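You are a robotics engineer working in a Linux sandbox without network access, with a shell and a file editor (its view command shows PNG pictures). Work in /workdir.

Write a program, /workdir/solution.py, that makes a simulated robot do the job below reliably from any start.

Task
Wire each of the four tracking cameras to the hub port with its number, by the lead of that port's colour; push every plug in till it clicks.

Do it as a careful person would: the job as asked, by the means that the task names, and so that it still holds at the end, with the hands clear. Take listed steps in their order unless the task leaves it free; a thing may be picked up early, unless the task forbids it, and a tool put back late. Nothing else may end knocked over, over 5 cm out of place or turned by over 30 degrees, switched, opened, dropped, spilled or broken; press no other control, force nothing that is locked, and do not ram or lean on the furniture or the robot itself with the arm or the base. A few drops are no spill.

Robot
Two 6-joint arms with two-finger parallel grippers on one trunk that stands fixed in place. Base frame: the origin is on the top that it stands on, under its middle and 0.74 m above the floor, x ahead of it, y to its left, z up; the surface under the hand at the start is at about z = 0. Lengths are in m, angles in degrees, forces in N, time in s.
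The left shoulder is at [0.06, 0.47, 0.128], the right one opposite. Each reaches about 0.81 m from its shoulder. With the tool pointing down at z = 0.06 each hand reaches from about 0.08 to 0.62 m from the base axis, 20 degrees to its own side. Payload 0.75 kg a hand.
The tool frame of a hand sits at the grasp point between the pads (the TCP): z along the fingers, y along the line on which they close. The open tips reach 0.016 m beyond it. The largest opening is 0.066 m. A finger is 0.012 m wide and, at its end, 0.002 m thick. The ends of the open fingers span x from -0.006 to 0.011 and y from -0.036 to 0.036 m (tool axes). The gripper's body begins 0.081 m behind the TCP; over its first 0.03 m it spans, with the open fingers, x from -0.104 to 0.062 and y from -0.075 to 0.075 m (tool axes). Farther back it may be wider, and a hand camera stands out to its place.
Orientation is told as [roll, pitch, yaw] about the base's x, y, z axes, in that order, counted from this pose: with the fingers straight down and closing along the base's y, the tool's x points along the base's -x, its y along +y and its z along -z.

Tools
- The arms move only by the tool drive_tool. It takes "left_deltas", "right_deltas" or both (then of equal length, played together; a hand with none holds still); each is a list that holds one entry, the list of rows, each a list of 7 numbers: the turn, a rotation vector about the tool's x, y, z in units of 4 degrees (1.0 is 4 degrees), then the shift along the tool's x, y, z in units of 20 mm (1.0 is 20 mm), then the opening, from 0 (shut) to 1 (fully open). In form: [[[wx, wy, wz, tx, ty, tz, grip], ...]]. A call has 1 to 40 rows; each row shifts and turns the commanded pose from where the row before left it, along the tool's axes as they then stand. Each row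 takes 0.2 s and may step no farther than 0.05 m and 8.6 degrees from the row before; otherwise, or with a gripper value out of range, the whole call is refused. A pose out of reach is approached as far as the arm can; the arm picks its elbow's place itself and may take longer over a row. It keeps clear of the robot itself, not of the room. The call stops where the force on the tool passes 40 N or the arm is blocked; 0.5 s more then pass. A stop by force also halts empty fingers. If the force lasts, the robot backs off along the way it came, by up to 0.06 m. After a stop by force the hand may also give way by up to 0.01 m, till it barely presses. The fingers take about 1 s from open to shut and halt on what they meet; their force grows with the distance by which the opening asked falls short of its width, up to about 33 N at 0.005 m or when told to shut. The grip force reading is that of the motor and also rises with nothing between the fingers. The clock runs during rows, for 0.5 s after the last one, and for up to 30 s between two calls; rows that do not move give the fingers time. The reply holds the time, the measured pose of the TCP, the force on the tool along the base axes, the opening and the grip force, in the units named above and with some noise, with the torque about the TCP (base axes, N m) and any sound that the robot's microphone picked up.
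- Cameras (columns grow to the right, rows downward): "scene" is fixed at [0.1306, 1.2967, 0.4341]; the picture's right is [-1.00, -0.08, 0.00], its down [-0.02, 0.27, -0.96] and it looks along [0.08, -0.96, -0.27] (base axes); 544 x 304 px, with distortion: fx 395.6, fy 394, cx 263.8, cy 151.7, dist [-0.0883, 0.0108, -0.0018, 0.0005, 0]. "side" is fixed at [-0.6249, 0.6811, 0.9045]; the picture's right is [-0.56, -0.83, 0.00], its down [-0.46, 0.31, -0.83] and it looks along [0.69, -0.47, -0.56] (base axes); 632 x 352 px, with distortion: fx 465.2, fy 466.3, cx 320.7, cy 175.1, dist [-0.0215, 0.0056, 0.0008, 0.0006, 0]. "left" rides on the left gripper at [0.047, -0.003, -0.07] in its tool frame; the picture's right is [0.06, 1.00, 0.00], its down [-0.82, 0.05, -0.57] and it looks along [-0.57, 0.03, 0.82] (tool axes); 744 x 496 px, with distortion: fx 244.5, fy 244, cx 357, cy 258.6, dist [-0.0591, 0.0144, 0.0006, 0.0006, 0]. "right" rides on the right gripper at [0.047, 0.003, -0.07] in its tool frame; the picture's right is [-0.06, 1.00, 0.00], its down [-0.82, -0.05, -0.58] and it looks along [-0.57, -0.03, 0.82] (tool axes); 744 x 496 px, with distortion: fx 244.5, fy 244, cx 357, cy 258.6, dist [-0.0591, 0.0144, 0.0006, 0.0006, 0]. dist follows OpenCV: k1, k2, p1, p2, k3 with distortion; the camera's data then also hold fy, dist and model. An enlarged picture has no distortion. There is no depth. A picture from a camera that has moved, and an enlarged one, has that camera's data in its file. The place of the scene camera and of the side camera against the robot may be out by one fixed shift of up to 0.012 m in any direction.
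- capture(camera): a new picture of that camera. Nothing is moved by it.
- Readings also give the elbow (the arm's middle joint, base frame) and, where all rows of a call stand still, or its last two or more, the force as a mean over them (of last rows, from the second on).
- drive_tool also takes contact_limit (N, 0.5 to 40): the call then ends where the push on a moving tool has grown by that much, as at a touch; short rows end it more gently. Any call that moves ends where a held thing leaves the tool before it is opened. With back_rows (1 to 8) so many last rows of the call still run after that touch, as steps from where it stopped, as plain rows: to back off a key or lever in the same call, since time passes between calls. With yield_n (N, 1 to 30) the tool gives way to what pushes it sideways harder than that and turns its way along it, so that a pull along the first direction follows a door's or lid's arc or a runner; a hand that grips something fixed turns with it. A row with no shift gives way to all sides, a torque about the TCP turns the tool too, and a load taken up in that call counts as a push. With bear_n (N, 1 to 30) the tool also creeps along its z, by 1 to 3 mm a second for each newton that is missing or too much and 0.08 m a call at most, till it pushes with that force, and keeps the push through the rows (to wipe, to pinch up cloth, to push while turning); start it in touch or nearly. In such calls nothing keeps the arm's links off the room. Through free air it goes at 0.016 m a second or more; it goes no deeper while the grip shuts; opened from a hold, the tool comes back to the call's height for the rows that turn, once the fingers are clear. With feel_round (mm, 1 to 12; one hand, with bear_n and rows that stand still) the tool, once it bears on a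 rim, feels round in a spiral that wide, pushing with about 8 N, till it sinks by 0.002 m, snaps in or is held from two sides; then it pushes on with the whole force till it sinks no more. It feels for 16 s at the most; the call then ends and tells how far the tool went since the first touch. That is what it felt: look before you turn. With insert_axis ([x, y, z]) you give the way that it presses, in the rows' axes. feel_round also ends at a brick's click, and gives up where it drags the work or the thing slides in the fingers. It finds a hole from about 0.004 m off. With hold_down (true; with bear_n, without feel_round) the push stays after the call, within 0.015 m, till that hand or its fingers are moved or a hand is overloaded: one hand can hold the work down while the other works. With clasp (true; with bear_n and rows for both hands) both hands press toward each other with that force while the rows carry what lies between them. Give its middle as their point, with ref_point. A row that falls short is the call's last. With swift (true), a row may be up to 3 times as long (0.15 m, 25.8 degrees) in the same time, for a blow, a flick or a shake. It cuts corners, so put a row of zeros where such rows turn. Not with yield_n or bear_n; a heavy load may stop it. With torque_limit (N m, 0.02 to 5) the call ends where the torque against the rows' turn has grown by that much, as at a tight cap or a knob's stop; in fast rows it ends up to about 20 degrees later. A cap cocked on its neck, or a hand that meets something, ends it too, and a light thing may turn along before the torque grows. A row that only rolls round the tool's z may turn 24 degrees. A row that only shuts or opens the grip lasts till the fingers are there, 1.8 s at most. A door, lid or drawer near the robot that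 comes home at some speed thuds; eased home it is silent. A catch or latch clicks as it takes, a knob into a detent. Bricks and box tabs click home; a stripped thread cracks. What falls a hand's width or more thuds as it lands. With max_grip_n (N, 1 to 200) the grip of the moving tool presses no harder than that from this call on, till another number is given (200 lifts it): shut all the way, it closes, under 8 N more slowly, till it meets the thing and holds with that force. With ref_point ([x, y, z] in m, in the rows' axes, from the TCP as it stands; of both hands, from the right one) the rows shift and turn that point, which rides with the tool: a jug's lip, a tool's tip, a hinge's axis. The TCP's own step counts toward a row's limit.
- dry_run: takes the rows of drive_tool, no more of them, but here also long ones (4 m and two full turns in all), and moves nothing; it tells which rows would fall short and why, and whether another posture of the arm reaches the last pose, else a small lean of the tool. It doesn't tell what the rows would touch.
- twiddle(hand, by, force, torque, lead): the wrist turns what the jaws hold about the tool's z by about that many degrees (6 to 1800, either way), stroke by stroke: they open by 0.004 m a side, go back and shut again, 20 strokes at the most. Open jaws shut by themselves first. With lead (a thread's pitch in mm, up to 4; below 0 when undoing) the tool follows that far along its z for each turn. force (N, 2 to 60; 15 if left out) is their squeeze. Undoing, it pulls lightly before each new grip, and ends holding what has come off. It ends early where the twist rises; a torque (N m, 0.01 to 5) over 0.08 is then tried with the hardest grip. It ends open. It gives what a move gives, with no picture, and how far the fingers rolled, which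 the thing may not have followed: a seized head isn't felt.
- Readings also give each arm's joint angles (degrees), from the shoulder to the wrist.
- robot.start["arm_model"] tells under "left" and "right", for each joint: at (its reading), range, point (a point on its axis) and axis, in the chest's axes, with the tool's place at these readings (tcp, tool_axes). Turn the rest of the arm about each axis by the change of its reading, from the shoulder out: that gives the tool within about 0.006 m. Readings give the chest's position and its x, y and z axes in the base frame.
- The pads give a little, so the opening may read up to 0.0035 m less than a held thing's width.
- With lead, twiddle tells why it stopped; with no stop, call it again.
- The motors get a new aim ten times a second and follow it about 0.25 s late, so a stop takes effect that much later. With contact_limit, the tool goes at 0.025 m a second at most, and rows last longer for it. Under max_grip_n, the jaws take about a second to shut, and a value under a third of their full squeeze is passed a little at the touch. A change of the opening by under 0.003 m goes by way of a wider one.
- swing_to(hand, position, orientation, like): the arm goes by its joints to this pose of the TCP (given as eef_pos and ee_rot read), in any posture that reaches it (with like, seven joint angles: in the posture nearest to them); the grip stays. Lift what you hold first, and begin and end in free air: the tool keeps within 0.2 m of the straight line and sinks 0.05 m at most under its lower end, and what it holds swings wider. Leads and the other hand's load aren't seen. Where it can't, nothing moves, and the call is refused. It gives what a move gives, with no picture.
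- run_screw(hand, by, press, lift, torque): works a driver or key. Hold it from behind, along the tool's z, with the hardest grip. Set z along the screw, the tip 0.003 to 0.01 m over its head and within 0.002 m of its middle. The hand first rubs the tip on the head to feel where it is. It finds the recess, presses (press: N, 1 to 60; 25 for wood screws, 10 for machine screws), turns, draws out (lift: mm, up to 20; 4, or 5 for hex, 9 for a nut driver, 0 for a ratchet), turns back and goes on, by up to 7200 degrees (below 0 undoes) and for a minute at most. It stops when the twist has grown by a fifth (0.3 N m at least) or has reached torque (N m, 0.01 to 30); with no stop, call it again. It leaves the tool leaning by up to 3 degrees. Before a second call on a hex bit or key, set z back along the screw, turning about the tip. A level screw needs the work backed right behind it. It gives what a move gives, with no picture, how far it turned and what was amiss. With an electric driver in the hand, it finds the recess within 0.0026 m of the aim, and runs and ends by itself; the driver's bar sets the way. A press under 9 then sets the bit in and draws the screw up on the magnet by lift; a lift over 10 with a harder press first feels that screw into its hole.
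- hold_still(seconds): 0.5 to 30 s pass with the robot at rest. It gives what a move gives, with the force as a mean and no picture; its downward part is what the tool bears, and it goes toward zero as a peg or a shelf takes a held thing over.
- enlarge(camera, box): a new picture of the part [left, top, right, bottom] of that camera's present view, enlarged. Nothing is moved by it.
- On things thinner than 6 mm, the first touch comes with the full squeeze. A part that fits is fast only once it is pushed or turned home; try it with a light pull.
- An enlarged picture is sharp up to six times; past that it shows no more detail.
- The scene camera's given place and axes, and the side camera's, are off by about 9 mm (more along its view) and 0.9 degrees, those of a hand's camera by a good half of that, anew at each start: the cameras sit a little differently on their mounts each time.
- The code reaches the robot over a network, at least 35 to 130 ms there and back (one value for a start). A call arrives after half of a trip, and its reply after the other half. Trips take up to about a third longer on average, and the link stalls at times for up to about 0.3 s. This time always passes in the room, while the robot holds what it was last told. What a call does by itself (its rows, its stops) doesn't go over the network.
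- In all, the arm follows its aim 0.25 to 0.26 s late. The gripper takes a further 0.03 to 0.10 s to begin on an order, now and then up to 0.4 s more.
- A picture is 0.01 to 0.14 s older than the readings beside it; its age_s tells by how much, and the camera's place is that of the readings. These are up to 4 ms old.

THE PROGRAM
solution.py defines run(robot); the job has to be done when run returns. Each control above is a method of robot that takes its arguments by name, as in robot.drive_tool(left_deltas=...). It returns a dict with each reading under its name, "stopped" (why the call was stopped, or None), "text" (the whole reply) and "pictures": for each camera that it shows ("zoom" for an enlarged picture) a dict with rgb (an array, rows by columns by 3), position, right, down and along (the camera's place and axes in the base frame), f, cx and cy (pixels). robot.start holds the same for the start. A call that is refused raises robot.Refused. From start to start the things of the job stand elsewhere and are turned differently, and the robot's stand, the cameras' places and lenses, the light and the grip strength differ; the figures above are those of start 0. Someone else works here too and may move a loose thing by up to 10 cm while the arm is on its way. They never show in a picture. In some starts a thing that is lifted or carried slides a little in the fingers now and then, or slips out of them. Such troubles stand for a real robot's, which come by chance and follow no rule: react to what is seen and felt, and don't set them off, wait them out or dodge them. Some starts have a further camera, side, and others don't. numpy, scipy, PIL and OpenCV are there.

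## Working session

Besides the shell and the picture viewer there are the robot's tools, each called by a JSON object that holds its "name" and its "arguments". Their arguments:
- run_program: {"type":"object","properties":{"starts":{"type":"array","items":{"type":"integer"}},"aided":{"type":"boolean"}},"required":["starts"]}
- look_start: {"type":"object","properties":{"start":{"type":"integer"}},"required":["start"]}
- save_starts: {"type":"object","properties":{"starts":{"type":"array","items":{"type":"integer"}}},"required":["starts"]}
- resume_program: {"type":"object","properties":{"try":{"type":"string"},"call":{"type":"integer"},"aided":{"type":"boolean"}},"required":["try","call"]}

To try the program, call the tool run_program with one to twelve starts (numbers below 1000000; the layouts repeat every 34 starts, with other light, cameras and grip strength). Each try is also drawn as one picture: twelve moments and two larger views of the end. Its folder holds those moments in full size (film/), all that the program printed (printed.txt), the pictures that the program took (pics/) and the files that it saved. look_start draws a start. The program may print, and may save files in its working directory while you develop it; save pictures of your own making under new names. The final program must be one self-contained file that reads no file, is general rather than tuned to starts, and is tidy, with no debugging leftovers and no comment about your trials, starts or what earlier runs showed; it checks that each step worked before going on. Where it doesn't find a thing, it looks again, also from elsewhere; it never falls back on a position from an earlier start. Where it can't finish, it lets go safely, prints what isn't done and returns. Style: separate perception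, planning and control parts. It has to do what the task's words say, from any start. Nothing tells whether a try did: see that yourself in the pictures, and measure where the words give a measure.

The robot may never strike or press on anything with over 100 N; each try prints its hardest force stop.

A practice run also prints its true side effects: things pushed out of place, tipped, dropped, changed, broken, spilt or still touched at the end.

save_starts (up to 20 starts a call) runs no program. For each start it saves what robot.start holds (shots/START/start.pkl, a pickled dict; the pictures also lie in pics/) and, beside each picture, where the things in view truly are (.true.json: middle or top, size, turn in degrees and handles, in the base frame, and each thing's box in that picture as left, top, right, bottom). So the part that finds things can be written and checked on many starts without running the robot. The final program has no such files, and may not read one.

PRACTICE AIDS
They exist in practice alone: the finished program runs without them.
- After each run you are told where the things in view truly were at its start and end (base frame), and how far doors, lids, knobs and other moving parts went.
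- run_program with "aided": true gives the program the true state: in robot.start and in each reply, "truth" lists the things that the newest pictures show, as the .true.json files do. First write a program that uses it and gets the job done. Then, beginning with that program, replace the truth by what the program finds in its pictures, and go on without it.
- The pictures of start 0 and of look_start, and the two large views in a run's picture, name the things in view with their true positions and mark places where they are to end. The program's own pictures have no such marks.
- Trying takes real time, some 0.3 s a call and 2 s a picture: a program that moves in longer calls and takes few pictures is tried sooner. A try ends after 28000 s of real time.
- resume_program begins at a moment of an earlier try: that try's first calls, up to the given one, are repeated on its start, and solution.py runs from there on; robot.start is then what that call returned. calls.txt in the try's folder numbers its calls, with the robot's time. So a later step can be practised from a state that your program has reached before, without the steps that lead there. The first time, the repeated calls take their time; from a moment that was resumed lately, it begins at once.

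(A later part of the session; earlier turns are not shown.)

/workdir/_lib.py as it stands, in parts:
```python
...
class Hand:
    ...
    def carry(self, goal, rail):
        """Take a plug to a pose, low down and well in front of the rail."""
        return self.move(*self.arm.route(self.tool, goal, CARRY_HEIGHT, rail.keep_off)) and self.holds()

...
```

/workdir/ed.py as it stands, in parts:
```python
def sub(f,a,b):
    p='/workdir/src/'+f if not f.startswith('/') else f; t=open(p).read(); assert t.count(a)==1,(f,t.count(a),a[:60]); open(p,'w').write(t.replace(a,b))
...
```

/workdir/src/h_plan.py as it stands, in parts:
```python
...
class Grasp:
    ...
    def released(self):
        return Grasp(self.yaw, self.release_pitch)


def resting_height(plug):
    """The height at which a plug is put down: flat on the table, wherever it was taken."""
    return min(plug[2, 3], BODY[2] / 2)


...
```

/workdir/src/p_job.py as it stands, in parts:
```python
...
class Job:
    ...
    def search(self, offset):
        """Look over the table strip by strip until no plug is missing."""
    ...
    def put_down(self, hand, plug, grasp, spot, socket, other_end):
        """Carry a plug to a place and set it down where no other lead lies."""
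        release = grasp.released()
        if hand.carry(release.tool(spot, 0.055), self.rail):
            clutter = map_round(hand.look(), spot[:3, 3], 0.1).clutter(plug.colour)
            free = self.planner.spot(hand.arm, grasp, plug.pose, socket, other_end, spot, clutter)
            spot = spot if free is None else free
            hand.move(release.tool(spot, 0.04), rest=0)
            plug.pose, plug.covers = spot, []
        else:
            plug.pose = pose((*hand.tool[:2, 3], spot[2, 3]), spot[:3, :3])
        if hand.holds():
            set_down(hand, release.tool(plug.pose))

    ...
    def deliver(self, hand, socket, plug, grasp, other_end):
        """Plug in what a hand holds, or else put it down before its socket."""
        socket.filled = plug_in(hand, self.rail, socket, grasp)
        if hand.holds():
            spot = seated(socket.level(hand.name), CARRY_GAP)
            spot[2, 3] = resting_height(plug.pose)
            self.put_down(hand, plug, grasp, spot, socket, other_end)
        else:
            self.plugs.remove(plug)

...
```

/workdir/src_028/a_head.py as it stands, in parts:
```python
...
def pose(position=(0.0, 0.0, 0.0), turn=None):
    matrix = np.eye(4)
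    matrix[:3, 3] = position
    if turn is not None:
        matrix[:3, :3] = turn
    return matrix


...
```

```bash
cd /workdir && cat > /tmp/e3.py <<'EOF'
from ed import *
sub('p_job.py','''        release = grasp.released()
        if hand.carry(''','''        release = grasp.released()
        spot = pose((*spot[:2, 3], resting_height(plug.pose)), spot[:3, :3])
        if hand.carry(''')
sub('p_job.py','''            spot[2, 3] = resting_height(plug.pose)
''','')
EOF
python3 /tmp/e3.py; ./tr.sh 032_start25 0 9999 170 | grep -B3 -A2 'short'; cat src/a_head.py src/b_view.py src/c_socket.py
```

```text
363 c107 lying #26 red [250.3,-225.3,10.9] [1,1,-87] 0.91
367 c111 closed in True [1.1,-1.4,-0.6]
368 c112 shut 0.0159
374 c115 ! move short left [384.2,145.8,64.2] [179,43,176] wanted [388.0,146.8,39.1] [178,40,176]
382 c123 set down [332.6,145.7,19.1] [180,42,180]
382 c123 TASK red socket y 147 plug [342.0,145.7,7.5] [0,0,0] gap 126 tries 2 
"""Wire four tracking cameras to their hub ports with the leads of the ports' colours.

Each colour marks two sockets, one on a camera and one on the hub. The hand cameras find the
sockets and the loose plugs; a hand takes a plug from above, lines it up by sight and pushes it in.

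Parts: geometry, perception, planning, control, job. Lengths are in m, angles in degrees.
A pose is a 4 x 4 matrix. Plug and socket frames have x along the way in, y left and z up.
"""
import itertools
import re

import cv2
import numpy as np
from scipy.sparse.csgraph import dijkstra
from scipy.spatial.transform import Rotation

COLOURS = ("red", "yellow", "green", "blue")
HANDS = ("left", "right")

# A plug, about the middle of its body.
BODY = np.array([0.028, 0.017, 0.015])
BODY_ROUNDING = 0.0018
TIP = np.array([0.0128, 0.012, 0.0082])
TIP_CHAMFER = 0.0016
NOSE = BODY[0] / 2 + TIP[0]
CABLE = 0.006

# A socket's print, width by height: the coloured frame outside and inside, and the metal rim.
FRAME_OUTER = np.array([0.029, 0.0258])
FRAME_INNER = np.array([0.0191, 0.0163])
RIM = np.array([0.0136, 0.0097])


# ======================================================================== geometry

def rot(axis, degrees):
    return Rotation.from_euler(axis, degrees, degrees=True).as_matrix()


def pose(position=(0.0, 0.0, 0.0), turn=None):
    matrix = np.eye(4)
    matrix[:3, 3] = position
    if turn is not None:
        matrix[:3, :3] = turn
    return matrix


def inverse(matrix):
    return pose(-matrix[:3, :3].T @ matrix[:3, 3], matrix[:3, :3].T)


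def apply(matrix, points):
    return np.asarray(points, float) @ matrix[:3, :3].T + matrix[:3, 3]


def shifted(matrix, step):
    return pose(matrix[:3, 3] + step, matrix[:3, :3])


def turn_vector(turn):
    """The rotation vector of a rotation matrix, in degrees."""
    return Rotation.from_matrix(turn).as_rotvec(degrees=True)


def turn_matrix(vector):
    return Rotation.from_rotvec(vector, degrees=True).as_matrix()


def distance(first, second):
    return float(np.linalg.norm(first[:3, 3] - second[:3, 3]))


def turn_between(first, second):
    return float(np.linalg.norm(turn_vector(first[:3, :3].T @ second[:3, :3])))


def heading(matrix):
    return float(np.degrees(np.arctan2(matrix[1, 0], matrix[0, 0])))


def wrap(degrees):
    return (degrees + 180.0) % 360.0 - 180.0


def unit(vectors):
    vectors = np.asarray(vectors, float)
    return vectors / (np.linalg.norm(vectors, axis=-1, keepdims=True) + 1e-12)


# ======================================================================== perception

TABLE_TINT = np.array([1.19, 1.0, 0.786])
# Hue range and least saturation of each lead, once the picture is white balanced.
HUES = {"red": (-18, 15, 0.40), "yellow": (37, 60, 0.50), "green": (72, 165, 0.17),
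        "blue": (200, 250, 0.25)}
# The direction in RGB in which each socket frame differs from the dark face round it.
FRAME_TINTS = {"red": (0.90, -0.30, -0.30), "yellow": (0.35, 0.60, -0.72),
               "green": (-0.55, 0.80, -0.25), "blue": (-0.62, -0.10, 0.78)}


def white_balance(picture):
    """Channel gains that give the table, which fills the top of a hand picture, its known tint."""
    rgb = picture["rgb"]
    seen = np.median(rgb[:rgb.shape[0] // 4].reshape(-1, 3), axis=0) + 1.0
    return np.clip(TABLE_TINT * seen[1] / seen, 0.8, 1.25)


class View:
    """A white balanced picture with the geometry of its camera."""

    def __init__(self, picture, gains):
        self.rgb = picture["rgb"].astype(np.float32) * np.float32(gains / 255.0)
        self.height, self.width = self.rgb.shape[:2]
        self.focal = np.array([picture["f"], picture.get("fy", picture["f"])], float)
        self.centre = np.array([picture["cx"], picture["cy"]], float)
        self.dist = np.array(picture.get("dist", np.zeros(5)), float)
        u, _, v = np.linalg.svd(np.array([picture["right"], picture["down"], picture["along"]]).T)
        self.place(pose(picture["position"], u @ v))
        self._hsv = None
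        self._members = {}

    def place(self, camera):
        self.pose, self.eye = camera, camera[:3, 3]

    def project(self, points):
        """Pixels of base frame points; those far off the optical axis go outside the picture."""
        local = (np.asarray(points, float) - self.eye) @ self.pose[:3, :3]
        depth = np.maximum(local[..., 2], 1e-4)
        x, y = local[..., 0] / depth, local[..., 1] / depth
        r2 = np.minimum(x * x + y * y, 5.0)
        k1, k2, p1, p2, k3 = self.dist
        gain = 1 + r2 * (k1 + r2 * (k2 + r2 * k3))
        bent = np.stack([x * gain + 2 * p1 * x * y + p2 * (r2 + 2 * x * x),
                         y * gain + 2 * p2 * x * y + p1 * (r2 + 2 * y * y)], axis=-1)
        return np.where(x[..., None] ** 2 + y[..., None] ** 2 < 5.0,
                        bent * self.focal + self.centre, -1000.0)

    def rays(self, pixels):
        matrix = np.array([[self.focal[0], 0, self.centre[0]], [0, self.focal[1], self.centre[1]],
                           [0, 0, 1]])
        flat = cv2.undistortPoints(np.asarray(pixels, float).reshape(-1, 1, 2), matrix, self.dist)
        return unit(np.c_[flat.reshape(-1, 2), np.ones(len(flat))] @ self.pose[:3, :3].T)

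    def inside(self, pixels, margin=0.0):
        limit = np.array([self.width, self.height]) - 1 - margin
        return np.all((pixels >= margin) & (pixels <= limit), axis=-1)

    def pixels_per_metre(self, point):
        return self.focal[0] / max((point - self.eye) @ self.pose[:3, 2], 0.02)

    def hsv(self):
        if self._hsv is None:
            self._hsv = cv2.cvtColor(cv2.GaussianBlur(self.rgb, (0, 0), 0.8), cv2.COLOR_RGB2HSV)
        return self._hsv

    def member(self, colour):
        """How surely each pixel has a lead's colour, from 0 to 1."""
        if colour not in self._members:
            low, high, least = HUES[colour]
            hue, saturation, value = cv2.split(self.hsv())
            off = np.abs(wrap(hue - (low + high) / 2)) - (high - low) / 2
            self._members[colour] = (np.clip(0.5 - off / 5, 0, 1)
                                     * np.clip(0.5 + (saturation - least) / 0.1, 0, 1)
                                     * np.clip((saturation * value - 0.015) / 0.025, 0, 1)
                                     ).astype(np.float32)
        return self._members[colour]


def sample(image, pixels):
    """Bilinear samples of an image at a two dimensional array of pixels; 0 outside it."""
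    return cv2.remap(image, np.ascontiguousarray(pixels, np.float32), None, cv2.INTER_LINEAR)


# ------------------------------------------------------------------------ fitting edges

PROFILE_STEP = 0.5


def profiles(image, pixels, normals, reach, spread):
    """The image along each normal, averaged across it; also the offsets sampled."""
    offsets = np.arange(-reach - 4, reach + 4.01, PROFILE_STEP)
    along = pixels[:, None] + offsets[None, :, None] * normals[:, None]
    across = normals[:, None, ::-1] * (1, -1)
    lines = [sample(image, along + k * spread * across) for k in (-1, -0.5, 0, 0.5, 1)]
    return np.mean(lines, axis=0), offsets


def slope(lines):
    """The change of each profile from one pixel before to one pixel after."""
    return np.roll(lines, -2, axis=1) - np.roll(lines, 2, axis=1)


def peaks(response, offsets, reach, choice=None):
    """Place (to a part of a pixel) and height of the best peak of each row within reach."""
    rows = np.arange(len(response))
    crest = (response >= np.roll(response, 1, axis=1)) & (response >= np.roll(response, -1, axis=1))
    merit = (response if choice is None else choice) * crest * (np.abs(offsets) <= reach)
    best = np.clip(np.argmax(merit * (1 - 0.3 * (offsets / reach) ** 2), axis=1), 2,
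                   len(offsets) - 3)
    before, at, after = (response[rows, best + k] for k in (-2, 0, 2))
    part = np.clip((after - before) / np.maximum(2 * at - before - after, 1e-6), -1, 1)
    return offsets[best] + part * PROFILE_STEP, np.maximum(merit[rows, best], 0)


def outward_normals(view, points, tangents, outwards):
    """Pixels of edge points and their picture normals, turned to the side of `outwards`."""
    pixels = view.project(points)
    normals = unit(view.project(points + 1e-4 * tangents) - pixels)[:, ::-1] * (1, -1)
    side = np.sum((view.project(points + 1e-4 * outwards) - pixels) * normals, axis=1)
    return pixels, normals * np.where(side < 0, -1.0, 1.0)[:, None]


def solve_pose(view, current, points, targets, normals, weights, prior, sigma, slack):
    """The pose that puts model points on their edges, with a robust loss and a prior.

    `sigma` holds the prior's spread along and about its own axes; `slack` is the pixel error
    beyond which an edge point is taken for an outlier. Returns the pose and the pixel errors.
    """
    def moved(matrix, step):
        return matrix @ pose(step[:3], turn_matrix(step[3:]))

    def errors(matrix):
        return np.sum((view.project(apply(matrix, points)) - targets) * normals, axis=1)

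    probes = np.diag([1e-5] * 3 + [0.02] * 3)
    stiffness = 1 / np.asarray(sigma, float)
    for width in (4 * slack, 2 * slack, slack, slack):
        error = errors(current)
        jacobian = np.stack([(errors(moved(current, p)) - error) / p.sum() for p in probes], axis=1)
        trust = np.sqrt(weights) / (1 + (error / width) ** 2) / slack
        off = inverse(prior) @ current
        off = np.r_[off[:3, 3], turn_vector(off[:3, :3])]
        step = np.linalg.lstsq(np.vstack([jacobian * trust[:, None], np.diag(stiffness)]),
                               -np.r_[error * trust, off * stiffness], rcond=None)[0]
        current = moved(current, step)
    return current, errors(current)


# ------------------------------------------------------------------------ sockets

def socket_edges(count=9):
    """Points on a socket's print: place, tangent, outward direction, rectangle and side."""
    rows = []
    for ring, size in enumerate((FRAME_OUTER, FRAME_INNER, RIM)):
        for side, (y, z) in enumerate(((1, 0), (-1, 0), (0, 1), (0, -1))):
            for s in np.linspace(-0.8, 0.8, count):
                place = (0, (y + s * abs(z)) * size[0] / 2, (z + s * abs(y)) * size[1] / 2)
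                rows.append((*place, 0, abs(z), abs(y), 0, y, z, ring, side))
    rows = np.array(rows)
    return rows[:, :3], rows[:, 3:6], rows[:, 6:9], rows[:, 9].astype(int), rows[:, 10].astype(int)


def fit_socket(view, colour, guess, sigma, reach=0.002, hidden=None):
    """Refine a socket's pose. Returns it with the share of each rectangle's sides that was seen.

    `hidden` tells which base frame points something in the hand covers.
    """
    points, tangents, outwards, ring, side = socket_edges()
    tint = view.rgb @ np.float32(FRAME_TINTS[colour])
    light = view.rgb.mean(axis=2)
    scale = view.pixels_per_metre(guess[:3, 3])
    current, good = guess, np.zeros(len(points), bool)
    for span in (reach, reach / 2, 0.0007, 0.0005):
        span = max(span * scale, 1.5)
        turn = current[:3, :3].T
        world = apply(current, points)
        pixels, normals = outward_normals(view, world, tangents @ turn, outwards @ turn)
        spread = max(0.0007 * scale, 0.7)
        lines, offsets = profiles(tint, pixels, normals, span, spread)
        response = slope(lines) * np.where(ring == 0, -1, 1)[:, None]
        lines, _ = profiles(light, pixels, normals, span, spread)
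        gap = int(np.clip(0.0006 * scale, 1.5, 4) / PROFILE_STEP)
        ridge = lines - (np.roll(lines, gap, axis=1) + np.roll(lines, -gap, axis=1)) / 2
        response[ring == 2] = ridge[ring == 2]
        found, strength = peaks(response, offsets, span)
        usable = view.inside(pixels, span + 4) & (strength > 0.008) & ((ring < 2) | (scale > 2500))
        if hidden is not None:
            usable &= ~hidden(world)
        if usable.sum() < 8:
            return current, np.zeros((3, 4))
        weights = usable * np.clip(strength / 0.03, 0, 1)
        slack = max(0.5, span / 6)
        current, error = solve_pose(view, current, points, pixels + found[:, None] * normals,
                                    normals, weights, guess, sigma, slack)
        good = usable & (np.abs(error) < max(0.6, 0.00017 * scale))
    seen = [[good[(ring == r) & (side == s)].mean() for s in range(4)] for r in range(3)]
    return current, np.array(seen)


def likely_sockets(view, colour, guess, hidden=None):
    """The three poses near `guess`, and turned like it, at which a frame stands out best."""
    points, _, outwards, ring, _ = socket_edges()
    points, inwards = points[ring < 2], (outwards * np.where(ring == 0, -1, 1)[:, None])[ring < 2]
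    tint = view.rgb @ np.float32(FRAME_TINTS[colour])
    across = np.arange(-0.0105, 0.0106, 0.0007)
    shifts = np.array(list(itertools.product((-0.006, 0, 0.006), across, across)))
    places = points + shifts[:, None]
    on, off = (sample(tint, view.project(apply(guess, places + step * inwards)))
               for step in (0.0007, -0.0007))
    contrast = np.clip(on - off, -0.03, 0.03)
    if hidden is not None:
        contrast *= ~hidden(apply(guess, places.reshape(-1, 3))).reshape(on.shape)
    return [guess @ pose(shift) for shift in shifts[np.argsort(-contrast.sum(axis=1))[:3]]]


def measure_socket(view, colour, guess, hidden):
    """The pose of a socket of known turn, near `guess` and partly hidden by the hand; or None."""
    fits = [fit_socket(view, colour, start, [0.004] * 3 + [0.5] * 3, 0.0012, hidden)
            for start in (guess, *likely_sockets(view, colour, guess, hidden))]
    socket, seen = max(fits, key=lambda fit: fit[1].sum())
    if seen[:, :2].sum() < 0.5 or seen[:, 2:].sum() < 1.5:
        return None
    if min(seen[:2].sum(axis=0)[:2]) < 1:
        # Too little is seen to tell its distance, so that stays as it was.
        ray = socket[:3, 3] - view.eye
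        socket = shifted(socket, ray * ((guess - socket)[:3, 3] @ guess[:3, 0]) / (ray @ guess[:3, 0]))
    return socket


def frame_response(tint, step):
    """How well a coloured frame, upright and of the right size, is centred at each map cell."""
    outer, inner = FRAME_OUTER / 2 / step, FRAME_INNER / 2 / step
    middle, band = (outer + inner) / 2, (outer - inner).mean()
    thin = max(1, int(round(band / 2)))
    contrasts = []
    for axis in (0, 1):
        length = int(inner[1 - axis]) * 2 - 1
        strip = cv2.blur(tint, (thin, length) if axis == 0 else (length, thin))
        for sign in (-1, 1):
            on, out, within = (np.roll(strip, sign * int(round(d)), axis=1 - axis) for d in
                               (middle[axis], middle[axis] + band, middle[axis] - band))
            contrasts += [on - out, on - within]
    contrasts = np.sort(contrasts, axis=0)
    return (contrasts[0] + contrasts[1]) / 2


def search_sockets(view, colour, faces, width, height, count):
    """Likely poses of sockets of a colour on the given trial faces, best first."""
    step = 0.001
    y, z = np.meshgrid(np.arange(-width, width, step), np.arange(-height, height, step))
    cells = np.stack([np.zeros_like(y), y, z], axis=-1)
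    tint = view.rgb @ np.float32(FRAME_TINTS[colour])
    if view.pixels_per_metre(faces[0][:3, 3]) > 2 / step:
        tint = cv2.GaussianBlur(tint, (0, 0), 1.5)
    finds = []
    for face in faces:
        pixels = view.project(apply(face, cells))
        response = frame_response(sample(tint, pixels), step) * view.inside(pixels)
        tops = (response > 0.012) & (response >= cv2.dilate(response, np.ones((15, 15))))
        finds += [(response[i, j], face @ pose(cells[i, j])) for i, j in np.argwhere(tops)]
    best = []
    for _, found in sorted(finds, key=lambda find: -find[0]):
        ray = unit(found[:3, 3] - view.eye)
        if len(best) < count and all(ray @ unit(b[:3, 3] - view.eye) < 0.9992 for b in best):
            best.append(found)
    return best


def frame_colour(view, socket):
    """The lead colour that a socket's frame has against its own dark middle, or None."""
    points, _, _, ring, _ = socket_edges()
    band = (points[ring == 0] + points[ring == 1]) / 2
    on, within = (np.median(sample(view.rgb, view.project(apply(socket, p))[None])[0], axis=0)
                  for p in (band, 0.45 * points[ring == 2]))
    own = np.maximum(on - 0.7 * within, 1e-3)
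    hue, saturation, _ = cv2.cvtColor(np.float32([[own]]), cv2.COLOR_RGB2HSV)[0, 0]
    for colour, (low, high, _) in HUES.items():
        if saturation > 0.25 and abs(wrap(hue - (low + high) / 2)) < (high - low) / 2 + 7:
            return colour
    return None


def find_sockets(view, faces, width, height, colours=COLOURS):
    """The sockets that a picture shows clearly near the trial faces, as (colour, pose)."""
    finds = []
    for colour in colours:
        for guess in search_sockets(view, colour, faces, width, height, 5):
            socket, seen = fit_socket(view, colour, guess, [0.03] * 3 + [4] * 3)
            if seen[:2].mean() > 0.75 and frame_colour(view, socket) == colour:
                finds.append((colour, socket))
    return finds
```

```bash
cd /workdir && cat src/d_plug.py src/e_finger.py; awk 'length>100{print FILENAME": "FNR": "length}' src/*.py | wc -l
```

```text
# ------------------------------------------------------------------------ plugs

def box_outline(eye, centre, size, rounding, spacing=0.0012):
    """Points on the outline of a rounded box seen from `eye`, with tangents and normals."""
    half = np.asarray(size) / 2 - rounding
    rows = [np.zeros((0, 9))]
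    for a in range(3):
        b, c = (a + 1) % 3, (a + 2) % 3
        tangent = np.eye(3)[a]
        for sb, sc in itertools.product((-1, 1), repeat=2):
            corner = np.array(centre, float)
            corner[[b, c]] += sb * half[b], sc * half[c]
            normal = unit(np.cross(tangent, corner - eye))
            normal *= np.sign(normal[b] * sb + normal[c] * sc)
            if normal[b] * sb >= 0 and normal[c] * sc >= 0:
                run = np.linspace(-1, 1, int(2 * half[a] / spacing)) * (half[a] - 0.0007)
                points = corner + rounding * normal + run[:, None] * tangent
                rows.append(np.c_[points, np.tile(np.r_[tangent, normal], (len(run), 1))])
    return np.vstack(rows)


def behind_box(eye, points, half):
    """Whether the line of sight to each point passes through a box about the origin."""
    ray = points - eye
    ray = np.where(np.abs(ray) < 1e-9, 1e-9, ray)
    crossings = np.stack([(-half - eye) / ray, (half - eye) / ray])
    enter, leave = crossings.min(axis=0).max(axis=1), crossings.max(axis=0).min(axis=1)
    return (enter < leave) & (enter < 1)


def plug_edges(eye):
    """Outline points of a plug's body and metal tip as seen from `eye`, and which are metal."""
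    body = box_outline(eye, (0, 0, 0), BODY, BODY_ROUNDING)
    length = TIP[0] - TIP_CHAMFER
    tip = box_outline(eye, (BODY[0] / 2 + length / 2, 0, 0), (length, *TIP[1:]), 0.0, 0.0008)
    tip = tip[~behind_box(eye, tip[:, :3], BODY / 2 + 0.0003)]
    rows = np.vstack([body, tip])
    return rows[:, :3], rows[:, 3:6], rows[:, 6:], np.arange(len(rows)) >= len(body)


def fit_plug(view, colour, guess, sigma, reach=0.003, prior=None):
    """Refine a plug's pose. Returns it with the shares of body and tip outline that were seen."""
    member = view.member(colour)
    scale = view.pixels_per_metre(guess[:3, 3])
    prior = guess if prior is None else prior
    current, seen = guess, (0.0, 0.0)
    for stage, span in enumerate((reach, reach, reach / 2, 0.001, 0.0006, 0.0005)):
        span = max(span * scale, 1.5)
        points, tangents, outwards, metal = plug_edges(apply(inverse(current), view.eye))
        turn = current[:3, :3].T
        pixels, normals = outward_normals(view, apply(current, points), tangents @ turn,
                                          outwards @ turn)
        spread = max(0.0004 * scale, 0.7)
        lines, offsets = profiles(view.rgb, pixels, normals, span, spread)
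        change = np.linalg.norm(slope(lines), axis=2)
        own, _ = profiles(member, pixels, normals, span, spread)
        inner, outer = np.roll(own, 6, axis=1), np.roll(own, -6, axis=1)
        fitting = np.where(metal[:, None], (1 - inner) * (stage > 1), np.maximum(inner - outer, 0))
        found, strength = peaks(change, offsets, span, np.minimum(change, 0.3) * fitting)
        usable = view.inside(pixels, 4) & (strength > 0.015)
        if usable.sum() < 10:
            return current, (0.0, 0.0)
        weights = usable * np.clip(strength / 0.1, 0, 1)
        current, error = solve_pose(view, current, points, pixels + found[:, None] * normals,
                                    normals, weights, prior, sigma, max(0.6, span / 5))
        good = usable & (np.abs(error) < max(0.7, 0.00022 * scale))
        seen = (good[~metal].mean(), good[metal].mean() if metal.any() else 0.0)
    return current, seen


def plug_probes():
    """Points of a plug's plan: on its body, on its boot, beside its body, on its metal tip."""
    x, y = BODY[:2] / 2
    body = [(a, b) for a in np.linspace(-x + 0.002, x - 0.002, 6) for b in (-0.006, 0, 0.006)]
    boot = [(-x - a, 0) for a in (0.002, 0.005, 0.008, 0.011, 0.014, 0.017)]
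    beside = [(a, s * (y + 0.003)) for a in np.linspace(-x, x, 6) for s in (-1, 1)]
    beside += [(-x - a, s * 0.0085) for a in (0.004, 0.009) for s in (-1, 1)]
    tip = [(x + a, b) for a in (0.005, 0.009) for b in (-0.003, 0, 0.003)]
    return [np.array(points) for points in (body, boot, beside, tip)]


class TableMap:
    """A picture laid out flat at the heights of a lying plug's foot, axis and top."""

    STEP = 0.001

    def __init__(self, view, table, half_size):
        """`table` is a pose on the table top in the middle of the square to be mapped."""
        self.view, self.table, self.half = view, table, np.array(half_size, float)
        x, y = np.meshgrid(*(np.arange(-h, h, self.STEP) for h in self.half))
        self.pixels = [view.project(apply(table, np.stack([x, y, np.full_like(x, z)], axis=-1)))
                       for z in (0.002, 0.008, 0.0135)]
        self.layers = {colour: [sample(view.member(colour), pixels) for pixels in self.pixels]
                       for colour in COLOURS}

    def cells(self, places):
        return (places + self.half) / self.STEP

    def candidates(self, colour):
        """Places where the colour lies thicker than a cable."""
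        mask = (np.minimum(self.layers[colour][1], self.layers[colour][2]) > 0.5).astype(np.uint8)
        depth = cv2.GaussianBlur(cv2.distanceTransform(mask, cv2.DIST_L2, 5), (0, 0), 1.0)
        tops = np.argwhere((depth > 4.0) & (depth < 14) & (depth >= cv2.dilate(depth, np.ones((17, 17)))))
        tops = sorted(tops, key=lambda top: abs(depth[tuple(top)] - 8))[:14]
        return [top[::-1] * self.STEP - self.half for top in tops]

    def match(self, colour, place):
        """The best lie of a plug of this colour near a place: its score and its pose."""
        foot, axis, top = self.layers[colour]
        others = np.max([self.layers[c][2] for c in COLOURS if c != colour], axis=0)
        maps = (np.maximum(np.minimum(foot, top), 0.6 * others), np.maximum(axis, 0.5 * others),
                np.minimum(foot, top), np.minimum(axis, top))
        best = np.array([*place, 0.0])
        for span, step, turns in ((0.012, 0.002, np.arange(0, 360, 10)),
                                  (0.002, 0.0007, np.arange(-9, 10, 1.5))):
            grid = np.arange(-span, span + 1e-6, step)
            tries = best + np.array(list(itertools.product(grid, grid, turns)))
            cos, sin = np.cos(np.radians(tries[:, 2:])), np.sin(np.radians(tries[:, 2:]))
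            score = np.zeros(len(tries))
            for image, probe, weight in zip(maps, plug_probes(), (0.75, 0.25, -0.6, -0.4)):
                places = np.stack([tries[:, :1] + cos * probe[:, 0] - sin * probe[:, 1],
                                   tries[:, 1:2] + sin * probe[:, 0] + cos * probe[:, 1]], axis=-1)
                score += weight * sample(image, self.cells(places)).mean(axis=1)
            best = tries[score >= score.max() - 0.01].mean(axis=0) if span < 0.01 else tries[
                np.argmax(score)]
        return score.max(), self.table @ pose((*best[:2], BODY[2] / 2), rot("z", best[2]))

    def plugs(self, colour, least=0.7):
        """The plugs of a colour on the map as (score, pose), best first."""
        finds = sorted((self.match(colour, place) for place in self.candidates(colour)),
                       key=lambda find: -find[0])
        kept = []
        for score, plug in finds:
            if score > least and all(np.linalg.norm((plug - k)[:3, 3]) > 0.015 for _, k in kept):
                kept.append((score, plug))
        return kept

    def lead(self, *colours):
        """Base frame places, two millimetres apart, where leads of these colours lie."""
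        mask = np.max([self.layers[colour][0] for colour in colours], axis=0) > 0.5
        places = np.argwhere(mask[::2, ::2])[:, ::-1] * 2 * self.STEP - self.half
        return apply(self.table, np.c_[places, np.full(len(places), CABLE / 2)])

    def clutter(self, colour):
        return self.lead(*(c for c in COLOURS if c != colour))

    def pieces(self, colour):
        """Poses of straight bits of a lead's cable with no other lead close by."""
        own, others = self.lead(colour), self.clutter(colour)
        pieces = []
        for place in own[np.unique(np.round(own[:, :2] / 0.008), axis=0, return_index=True)[1]]:
            near = own[np.linalg.norm(own - place, axis=1) < 0.013]
            if len(near) > 12 and not np.any(np.linalg.norm(others - place, axis=1) < 0.012):
                spread, axes = np.linalg.eigh(np.cov(near[:, :2].T))
                if spread[0] < 0.003 ** 2 and spread[1] > 0.0055 ** 2:
                    yaw = np.degrees(np.arctan2(axes[1, 1], axes[0, 1]))
                    pieces.append(pose(near.mean(axis=0), rot("z", yaw)))
        return pieces

    def pieces_behind(self, colour, plug):
        """The pieces of a plug's own end of its lead, by their distance from it along the lead."""
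        pieces = self.pieces(colour)
        own = np.unique(np.round(self.lead(colour)[:, :2] / 0.005), axis=0) * 0.005
        places = np.vstack([apply(plug, (-0.03, 0, 0))[:2], *(p[:2, 3] for p in pieces), own])
        hops = np.linalg.norm(places[:, None] - places, axis=2) + 1e-6
        ways = dijkstra(hops * (1 + hops / 0.025) * (hops < 0.07), indices=0)[1:len(pieces) + 1]
        return [pieces[i] for i in np.argsort(ways) if ways[i] < 0.33]


def on_side(plug):
    """Whether a plug lies on its narrow side."""
    return abs(plug[2, 1]) > abs(plug[2, 2])


def fit_rolled(view, colour, start):
    """Fit a plug from one first guess; returns its merit, its pose and the share of body seen."""
    plug, _ = fit_plug(view, colour, start, [0.012] * 3 + [6] * 3)
    plug, seen = fit_plug(view, colour, plug, [0.012] * 3 + [6] * 3, 0.0015, start)
    return 0.7 * seen[0] + 0.3 * seen[1], plug, seen[0]


def measure_lying(view, colour, guess, was_on_side):
    """The pose of a lying plug, however it is rolled, and the share of its outline that was seen."""
    fits = []
    for slide in (0, -0.005, 0.005):
        if all(seen < 0.75 for _, _, seen in fits):
            fits += [fit_rolled(view, colour, guess @ pose((slide, 0, 0), rot("x", roll)))
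                     for roll in np.arange(-67.5, 91, 22.5)]
    clear = [fit for fit in fits if fit[2] > 0.65 or on_side(fit[1]) == was_on_side]
    _, plug, seen = max(clear or fits, key=lambda fit: fit[0] + 0.06 * (on_side(fit[1]) == was_on_side)
                        + 0.03 * (fit[1][2, 2] > 0.98))
    return plug @ pose(turn=rot("x", 180 * (plug[2, 2] < 0))), seen


def measure_hanging(view, colour, guess):
    """The pose of a plug that hangs in the air near `guess`, or None."""
    table = TableMap(view, guess @ pose((0, 0, -BODY[2] / 2)), (0.055, 0.055))
    fits = [fit_rolled(view, colour, shifted(find, depth * unit(find[:3, 3] - view.eye))
                       @ pose(turn=rot("YX", (pitch, roll))))
            for _, find in table.plugs(colour, 0.4)[:2] for depth in (-0.012, 0, 0.012)
            for pitch in (-15, 0, 15) for roll in (-44, -22, 0, 22, 44)]
    _, plug, seen = max(fits, key=lambda fit: fit[0], default=(0, None, 0))
    return plug if seen > 0.55 and turn_between(plug, guess) < 60 else None


def outline_colour(view, colour, plugs):
    """For each pose of a plug: how its outline stands out, and how far its ends spill colour."""
    points, tangents, outwards, metal = plug_edges(apply(inverse(plugs[0]), view.eye))

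    def coloured(probes):
        probes = np.einsum("nij,kj->nki", plugs[:, :3, :3], probes) + plugs[:, None, :3, 3]
        return sample(view.member(colour), view.project(probes))

    within, outside, middle = (coloured(probes[~metal]) for probes in (
        points - 0.001 * outwards, points + 0.001 * outwards, 0.45 * points))
    ends = [(tangents[:, 1] * points[:, 2] * side > 0)[~metal] for side in (-1, 1)]
    spill = np.max([outside @ end / max(end.sum(), 1) for end in ends], axis=0)
    # Unlike a plug, a socket's frame has no colour in its middle.
    return (within - outside).mean(axis=1) + 2 * np.minimum(middle.mean(axis=1) - 0.45, 0), spill


def measure_held(view, colour, guess):
    """The pose of a plug between the fingers, wherever it has slid to from `guess`; or None."""
    tries = np.array([guess] + [guess @ pose((x, 0, z), turn)
                                for turn in rot("y", np.arange(-24.0, 25.0, 6.0)[:, None])
                                for x in np.arange(-0.014, 0.0141, 0.002)
                                for z in np.arange(-0.012, 0.0091, 0.0015)])
    starts = guess, *tries[np.argsort(-outline_colour(view, colour, tries)[0])[:5]]
    found = []
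    for start in starts:
        plug, seen = fit_plug(view, colour, start, [0.005, 0.002, 0.005, 2, 6, 2], 0.002)
        (contrast,), (spill,) = outline_colour(view, colour, plug[None])
        seen = seen[0] + 0.3 * seen[1]
        if seen > 0.45 and contrast > 0.2 and spill < 0.8:
            found.append((seen + contrast + 0.15 * (start is guess), plug))
    return max(found, key=lambda fit: fit[0], default=(0, None))[1]


def measure_seat(view, colour, guess):
    """How far a plug stands out of its socket, which is near `guess`; None if that isn't seen."""
    body = pose((-BODY[0] / 2, 0, 0))
    fits = []
    for start in likely_sockets(view, colour, guess):
        local = inverse(start @ body)
        fits.append(fit_socket(view, colour, start, [0.004] * 3 + [2] * 3, 0.0012, lambda points:
                               behind_box(apply(local, view.eye), apply(local, points), BODY / 2)))
    socket, seen = max(fits, key=lambda fit: fit[1].sum())
    if min(seen[0, :2].max(), seen[0, 2], seen[1, 2]) < 0.4:
        return None
    outline = box_outline(apply(inverse(socket @ body), view.eye), (0, 0, 0), BODY, BODY_ROUNDING)
    edge = outline[(outline[:, 4] > 0) & (outline[:, 0] > 0)]
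    gaps = np.arange(-0.001, 0.008, 0.0001)
    places = edge[:, :3] - gaps[:, None, None] * (1, 0, 0)
    tint = view.rgb @ np.float32(FRAME_TINTS[colour])
    on, off = (sample(tint, view.project(apply(socket @ body, places + step * edge[:, 6:])))
               for step in (-0.0004, 0.0004))
    contrast = np.median(on - off, axis=1)
    return gaps[np.argmax(contrast)] if contrast.max() > 0.015 else np.inf


def colour_share(view, colours, points):
    """The share of the points at which a picture shows one of the colours."""
    pixels = view.project(points)[None]
    return float(np.mean(np.max([sample(view.member(c), pixels) for c in colours], axis=0) > 0.5))


def leads_across(view, colour, plug, ahead):
    """The colours of the other leads that lie across a plug, up to `ahead` of its middle."""
    top = [apply(plug, (x, 0, 0)) + (0, 0, 0.007 if x < BODY[0] / 2 else 0.004)
           + y * unit(np.cross((0, 0, 1), plug[:3, 0]))
           for x in np.arange(-0.011, ahead, 0.002) for y in (-0.004, 0, 0.004)]
    return [c for c in COLOURS if c != colour and colour_share(view, [c], np.array(top)) > 0.07]


def lead_beside(view, colour, plug):
    """Whether another lead lies where the fingers go."""
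    beside = [(x, side * y, -0.005) for x in np.arange(-0.012, 0.0121, 0.002)
              for y in np.arange(0.012, 0.02, 0.002) for side in (-1, 1)]
    places = apply(pose(plug[:3, 3], rot("z", heading(plug))), beside)
    return colour_share(view, [c for c in COLOURS if c != colour], places) > 0.03


# ------------------------------------------------------------------------ fingertips

# Three edges of the +y finger as its camera sees them, in tool axes with the jaws shut:
# start, end and the direction away from the finger.
FINGER_EDGES = np.array([
    [(0.0069, 0.0, 0.0171), (-0.0013, 0.0, 0.0166), (0, -1, 0)],
    [(-0.0027, 0.0001, 0.0150), (-0.0096, 0.0019, -0.0035), (0, -1, 0)],
    [(0.0077, 0.0025, 0.0159), (0.0086, 0.0168, 0.0005), (1, 0, 0)]])


def finger_edges(opening, count=10):
    rows = []
    for side, (start, end, away) in itertools.product((-1, 1), FINGER_EDGES):
        points = np.linspace(start, end, count) + (0, opening / 2, 0)
        rows.append(np.c_[points, np.tile(np.r_[unit(end - start), away], (count, 1))]
                    * np.tile((1, side, 1), 3))
    rows = np.vstack(rows)
    return rows[:, :3], rows[:, 3:6], rows[:, 6:]


def fit_fingers(view, tool, opening):
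    """Where a picture shows the tool, which the readings put at `tool`; also the share seen."""
    points, tangents, outwards = finger_edges(opening)
    light = np.log(view.rgb.mean(axis=2) + 0.05)
    turn = tool[:3, :3].T
    _, normals = outward_normals(view, apply(tool, points), tangents @ turn, outwards @ turn)
    scale = view.pixels_per_metre(tool[:3, 3])
    shifts = np.array(list(itertools.product(np.arange(-0.012, 0.0121, 0.001), repeat=3)))
    pixels = view.project(apply(tool, points) + shifts[:, None])
    rise = sample(light, pixels + 0.0009 * scale * normals) - sample(
        light, pixels - 0.0009 * scale * normals)
    current = guess = shifted(tool, shifts[np.argmax(np.clip(rise, -0.5, 0.5).sum(axis=1))])
    for span in (0.0015 * scale, 0.0008 * scale):
        pixels, normals = outward_normals(view, apply(current, points), tangents @ turn,
                                          outwards @ turn)
        lines, offsets = profiles(view.rgb.mean(axis=2), pixels, normals, span, 1.0)
        found, strength = peaks(slope(lines), offsets, span)
        current, error = solve_pose(view, current, points, pixels + found[:, None] * normals,
                                    normals, np.clip(strength / 0.08, 0, 1), guess,
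                                    [0.003] * 3 + [0.3] * 3, 0.7)
    return current, np.mean((np.abs(error) < 0.0004 * scale) & (strength > 0.02))


def hidden_by_hand(view, tool, plug):
    """A test of which points a held plug and the fingers beside it cover."""
    to_plug = inverse(plug)
    eye = apply(to_plug, view.eye)
    tip = np.array([NOSE - TIP[0] / 2, 0, 0])
    edge = FINGER_EDGES[1, :2] + (0, BODY[1] / 2 - 0.0008, 0)
    fingers = np.array([side * np.cross(*(apply(tool, edge * (1, side, 1)) - view.eye))
                        for side in (-1, 1)])
    fingers *= np.sign(fingers[0] @ (view.eye - tool[:3, 3]))

    def hidden(points):
        local = apply(to_plug, points)
        return (behind_box(eye, local, BODY / 2 + 0.0006)
                | behind_box(eye - tip, local - tip, TIP / 2 + 0.0003)
                | np.any((points - view.eye) @ fingers.T > 0, axis=1))

    return hidden


20
```

```bash
cd /workdir && cat > /tmp/st.py <<'EOF'
import glob,re,collections
S=collections.defaultdict(lambda: collections.Counter()); SP=collections.defaultdict(list)
for f in sorted(glob.glob('runs/02[2-9]_start*/trace.txt')+glob.glob('runs/03*_start*/trace.txt')):
    p=None; mode=None
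    for l in open(f):
        if 'TASK' in l: mode='direct'; p=None
        if ' shift' in l or ' pull' in l: mode='other'
        m=re.search(r' take (\w+) grasp\(0,(\d+),',l)
        if m and mode=='direct': p=int(m[2]); took=False
        if p is None: continue
        if '  shut 0.01' in l: S[p]['grips']+=1
        if 'enter False' in l: S[p]['touch']+=1
        if 'home True' in l: S[p]['in']+=1
        if 'home False' in l: S[p]['miss']+=1
        if 'move short' in l: S[p]['short']+=1
        if 'lined False' in l: S[p]['badhold']+=1
        if 'passed its limit' in l: S[p]['force']+=1
        m=re.search(r'bear .* spare (-?\d+)',l)
        if m: SP[p].append(int(m[1]))
for p in sorted(S): print(p,dict(S[p]),sorted(SP[p])[::max(1,len(SP[p])//12)])
EOF
python3 /tmp/st.py; grep -h 'move short' runs/02[2-9]_start*/trace.txt | cut -c1-140 | head -30
```

```text
19 {'grips': 11, 'in': 10, 'badhold': 1} [21, 99, 112, 145, 147, 159, 162, 175, 251, 305, 307]
25 {'grips': 176, 'badhold': 8, 'in': 161, 'short': 2, 'force': 5, 'touch': 13} [-4, 46, 63, 81, 103, 119, 169, 189, 201, 220, 234, 254, 270]
31 {'grips': 30, 'in': 27, 'touch': 3, 'badhold': 1} [42, 51, 53, 57, 58, 63, 68, 80, 83, 84, 92, 102, 118, 127, 194]
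37 {'grips': 22, 'badhold': 1, 'in': 19, 'force': 6, 'touch': 12} [15, 17, 24, 29, 36, 42, 43, 55, 58, 67, 70, 70, 73, 95, 97, 103, 113, 141, 195, 196]
42 {'grips': 15, 'badhold': 1, 'short': 5, 'force': 7, 'miss': 8, 'in': 10, 'touch': 3} [24, 26, 38, 42, 53, 61, 71, 81, 85, 88, 89, 89, 93, 100, 101, 102, 103, 106, 116, 117, 138, 159, 224]
  347 c257     ! move short right [235.1, -119.8, 80.9] [-179, 25, 122] wanted [337.8, -5.8, 45.6] [-180, 24, -180]
  341 c58      ! move short left [269.2, 192.1, 243.6] [145, -16, -131] wanted [285.5, 38.4, 151.6] [120, -19, -85]
  343 c61      ! move short left [269.2, 191.7, 243.9] [145, -16, -131] wanted [309.5, 177.6, 299.0] [145, -16, -131]
  319 c242     ! move short right [338.6, -90.5, 82.8] [178, 47, 178] wanted [338.0, -92.8, 55.5] [179, 44, 180]
  572 c413     ! move short left [399.5, 69.4, 54.0] [-176, 34, -164] wanted [381.2, 51.2, 55.8] [-175, 34, -166]
  616 c431     ! move short left [410.7, 71.2, 54.1] [-176, 38, -164] wanted [386.9, 50.8, 55.7] [-176, 38, -167]
  397 c278     ! move short left [457.4, 92.2, 52.2] [-178, 32, -178] wanted [436.9, 90.9, 53.4] [-179, 29, -178]
   75 c49      ! move short right [324.1, 28.9, 55.5] [-178, 27, -172] wanted [320.9, 35.9, 79.6] [180, 29, -172]
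  340 c242     ! move short left [186.1, 350.9, 38.4] [164, 24, -108] wanted [184.0, 355.8, 30.4] [164, 24, -108]
  342 c243     ! move short left [186.4, 350.8, 38.1] [165, 24, -107] wanted [182.5, 357.2, 23.7] [164, 24, -108]
  343 c244     ! move short left [187.9, 351.0, 37.8] [166, 24, -108] wanted [182.0, 357.5, 21.8] [164, 24, -108]
  346 c247     ! move short left [187.0, 351.3, 37.8] [165, 24, -108] wanted [184.0, 355.8, 26.4] [164, 24, -108]
  347 c248     ! move short left [185.7, 351.0, 38.1] [165, 24, -107] wanted [182.5, 357.2, 19.7] [164, 24, -108]
  348 c249     ! move short left [187.5, 350.9, 37.4] [166, 24, -107] wanted [182.0, 357.5, 17.8] [164, 24, -108]
   74 c49      ! move short right [349.5, 30.0, 56.3] [-178, 27, -172] wanted [343.3, 37.7, 80.0] [180, 29, -172]
   78 c50      ! move short right [247.9, -411.5, 246.4] [178, 11, 179] wanted [250.0, -420.0, 220.0] [180, 10, 180]
  382 c345     ! move short left [204.7, 368.7, 24.4] [165, 24, -102] wanted [201.7, 372.2, 17.8] [164, 24, -103]
  379 c294     ! move short left [245.3, -74.8, 22.5] [180, 11, 102] wanted [247.0, -71.3, 7.2] [180, 10, 102]
  497 c402     ! move short left [191.8, -158.3, 35.5] [-179, 24, 70] wanted [195.9, -158.6, 62.3] [180, 25, 69]
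   68 c39      ! move short right [319.0, -227.5, 89.3] [-180, 29, -177] wanted [306.0, -160.9, 84.1] [180, 28, -177]
```

```bash
cd /workdir && cat > /tmp/st2.py <<'EOF'
import glob,re,collections
for f in sorted(glob.glob('runs/02[2-9]_start*/trace.txt')+glob.glob('runs/03*_start*/trace.txt')):
    p=None; mode=None; ev=[]; task=''
    def flush():
        if p and p>=37 and any(e!='g' for e in ev): print(f.split('/')[1],task,arm,p,' '.join(ev))
    for l in open(f):
        if 'TASK' in l or 'SEAT' in l:
            flush(); ev=[]; mode='direct'; p=None
            m=re.search(r'(c\d+) +TASK (\w+) socket y (-?\d+)',l)
            if m: task='%s %s %s'%m.groups()
        if ' shift' in l or ' pull' in l: mode='other'
        m=re.search(r' take (\w+) grasp\(0,(\d+),',l)
        if m and mode=='direct': p=int(m[2]); arm=m[1]
        if p is None: continue
        if '  shut 0.01' in l: ev.append('g')
        for k,v in (('enter False','touch'),('home True','IN'),('home False','miss'),('move short','short'),('lined False','badhold'),('passed its limit','force')):
            if k in l: ev.append(v)
        m=re.search(r'bear .* spare (-?\d+)',l)
        if m: ev.append('s'+m[1])
    flush()
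EOF
python3 /tmp/st2.py
```

```text
022_start11 c169 yellow -15 left 42 g badhold
022_start11 c199 yellow -15 right 37 g badhold
022_start11 c329 yellow -15 right 37 g s42 IN
025_start13 c110 yellow 4 left 37 g s73 IN
025_start14 c80 yellow 0 left 37 g s55 IN
025_start14 c229 blue -99 right 42 g short
025_start14 c345 red 47 left 42 g s61 force s53 miss s106 s117 miss s88 s89 miss short s85 s93 miss short
025_start15 c88 green -17 left 42 g force s42 IN
025_start16 c83 green 56 left 37 g force s58 IN
025_start16 c212 blue 5 left 42 g force s26 IN
025_start17 c173 yellow 8 left 42 g touch touch force s38 IN
025_start17 c336 blue -102 right 37 g s113 IN
025_start17 c459 red 62 left 42 g touch s103 miss s102 miss s100 miss
025_start18 c109 green 32 left 37 g touch s70 IN
025_start18 c369 blue -22 right 37 g force s36 IN
025_start8 c212 green -6 right 37 g force s15 IN
025_start8 c247 red 89 left 42 g force s81 s71 miss force short s89 IN
025_start8 c396 blue -56 right 37 g s70 IN g s43
028_start20 c245 green -1 right 37 g force s29 IN
028_start21 c227 green -19 right 37 g force s17 IN
028_start26 c50 blue -147 right 37 g touch touch s196 IN
028_start29 c406 blue -39 right 42 g s116 IN
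028_start30 c251 blue -41 right 37 g s97 IN
028_start30 c341 red 89 left 42 g s138 IN
029_start22 c295 blue -45 right 37 g touch touch touch touch
029_start24 c321 red 103 left 42 g s159 IN
029_start25 c431 blue 1 left 37 g touch touch force s24 IN
029_start25 c576 red 150 left 37 g s141 IN
029_start26 c50 blue -147 right 37 g touch s195 IN
029_start27 c144 blue -53 right 37 g s103 IN
029_start28 c182 blue -54 right 42 g s101 IN
029_start32 c122 yellow -17 left 37 g touch touch s67 IN
029_start32 c288 red 47 left 37 g s95 IN
029_start33 c118 blue -209 right 42 g s224 IN
029_start6 c379 blue -6 left 42 g force s24 IN
032_start25 c103 red 147 left 42 g short
```

```bash
cd /workdir && awk '$2=="c295"{f=1} f' runs/029_start22/trace.txt | grep -vE 'loose' | sed 's/ sock \[.*held/ held/; s/^ *//; s/  */ /g; s/, /,/g' | head -64 | cut -c1-170
```

```text
376 c295 lying #79 blue [153.3,213.3,0.8] [-4,-2,67] 0.9
376 c295 TASK blue socket y -45 plug [153.3,213.3,0.8] [-4,-2,67] gap 246 tries 4 
376 c295 take right grasp(0,37,0) clear 75
380 c297 lying #80 blue [152.7,214.0,2.6] [-4,-3,67] 0.89
382 c299 lying #81 blue [149.5,212.5,3.8] [-3,-2,68] 0.91
387 c302 ! right stopped in row 5 (right hand): LIMIT
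387 c302 closed in True [0.6,-1.2,1.2]
388 c303 shut 0.0162
394 c308 held #83 change [-1.4,-0.1,0.1] [-1,-2,-1]
394 c308 msock #83 [0.0,3.0,-1.0]
394 c308 sight True off [-57.4,-5.9,-7.9] held [1.4,-0.1,13.8] [179,-35,-179]
396 c310 msock #84 [-2.9,-2.0,-0.2]
396 c310 sight True off [-28.4,3.1,-1.4] held [1.4,-0.1,13.8] [179,-35,-179]
398 c312 msock #85 [-0.0,-1.2,-0.5]
398 c312 sight True off [-17.0,-0.4,-0.5] held [1.4,-0.1,13.8] [179,-35,-179]
406 c322 enter False 10 [-1.9,1.8,2.3] [-2.0,-1.3,0.5] [-0.3,-1.3,-0.6] [2.1,-0.5,-1.5] [2.4,-0.3,-1.5]
412 c328 held #86 change [-1.3,-0.1,0.2] [-1,-4,0]
412 c328 msock #86 [-1.2,2.5,1.4]
412 c328 sight True off [-53.4,-2.3,-1.0] held [1.3,-0.1,13.8] [179,-33,-180]
414 c330 held #87 change [-1.2,-0.2,0.1] [0,-4,-1]
414 c330 msock #87 [0.4,0.0,0.2]
414 c330 sight True off [-59.6,-1.3,-10.9] held [1.3,-0.2,13.9] [179,-33,-179]
416 c332 msock #88 [0.8,-1.8,-0.7]
416 c332 sight True off [-32.9,1.7,-1.2] held [1.3,-0.2,13.9] [179,-33,-179]
418 c334 msock #89 [0.0,-0.9,-1.2]
418 c334 sight True off [-16.3,0.5,0.3] held [1.3,-0.2,13.9] [179,-33,-179]
425 c342 enter False 8 [-5.0,-0.0,1.6] [-2.2,-2.4,-0.4] [0.1,0.9,1.6] [0.9,1.7,1.2] [1.1,1.7,0.8]
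431 c348 held #90 change [-1.0,-0.2,0.0] [0,-4,0]
431 c348 msock #90 [-0.9,2.3,1.9]
431 c348 sight True off [-53.3,-2.8,-1.5] held [1.2,-0.2,14.1] [179,-33,-179]
433 c350 held #91 change [-1.5,-0.1,0.3] [-1,-4,0]
433 c350 msock #91 [-0.5,0.2,0.1]
433 c350 sight True off [-56.1,-3.2,-10.8] held [1.5,-0.1,13.5] [179,-33,-179]
435 c352 msock #92 [1.6,-1.5,-0.8]
435 c352 sight True off [-36.7,3.3,-0.5] held [1.5,-0.1,13.5] [179,-33,-179]
437 c354 msock #93 [0.0,-1.1,-1.1]
437 c354 sight True off [-16.3,1.3,-0.6] held [1.5,-0.1,13.5] [179,-33,-179]
443 c361 enter False 7 [-6.2,0.6,-0.5] [-2.7,-0.5,-1.4] [0.3,1.1,-0.1] [0.5,1.8,-1.1] [0.6,1.9,-1.3]
449 c367 held #94 change [-1.0,-0.2,-0.0] [0,-4,0]
449 c367 msock #94 [-1.3,2.4,1.8]
449 c367 sight True off [-52.9,-2.5,-1.9] held [1.2,-0.2,14.1] [180,-32,-180]
451 c369 held #95 change [-1.3,-0.1,0.1] [0,-4,0]
451 c369 msock #95 [-0.7,0.1,-0.1]
451 c369 sight True off [-56.6,-3.8,-10.5] held [1.4,-0.1,13.8] [180,-33,-180]
453 c371 msock #96 [1.9,-1.5,-0.5]
453 c371 sight True off [-36.7,3.8,-0.5] held [1.4,-0.1,13.8] [180,-33,-180]
455 c373 msock #97 [-0.0,-1.3,-1.3]
455 c373 sight True off [-16.6,0.0,-0.7] held [1.4,-0.1,13.8] [180,-33,-180]
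461 c380 enter False 7 [-6.0,-0.0,0.7] [-2.9,0.7,0.5] [0.5,1.0,1.8] [0.9,2.0,0.9] [1.0,2.1,0.4]
474 c392 set down [281.7,-53.0,15.8] [-180,37,-177]
474 c392 TASK blue socket y -45 plug [290.2,-52.5,3.8] [0,0,3] gap 125 tries 5 
474 c392 take right grasp(0,25,0) clear 59
475 c394 lying #99 blue [297.5,-56.1,5.1] [4,-2,-14] 0.86
477 c396 lying #100 blue [294.0,-57.4,6.9] [0,-1,-14] 0.9
482 c399 closed in True [0.2,0.8,-0.4]
483 c400 shut 0.016
487 c405 held #102 change [-2.2,-0.1,1.0] [0,-1,0]
487 c405 msock #102 [-1.7,-0.3,-0.5]
487 c405 sight True off [-55.1,1.8,3.2] held [1.2,-0.1,11.9] [-179,-24,180]
490 c407 msock #103 [0.2,-1.6,-1.1]
490 c407 sight True off [-31.6,2.1,0.3] held [1.2,-0.1,11.9] [-179,-24,180]
491 c409 msock #104 [0.0,-0.6,-1.1]
491 c409 sight True off [-16.1,0.7,0.3] held [1.2,-0.1,11.9] [-179,-24,180]
497 c416 enter False 7 [-5.2,-0.6,0.7] [-2.7,-0.9,-0.1] [0.3,1.3,-0.2] [0.9,1.9,-0.5] [1.1,1.9,-0.6]
```

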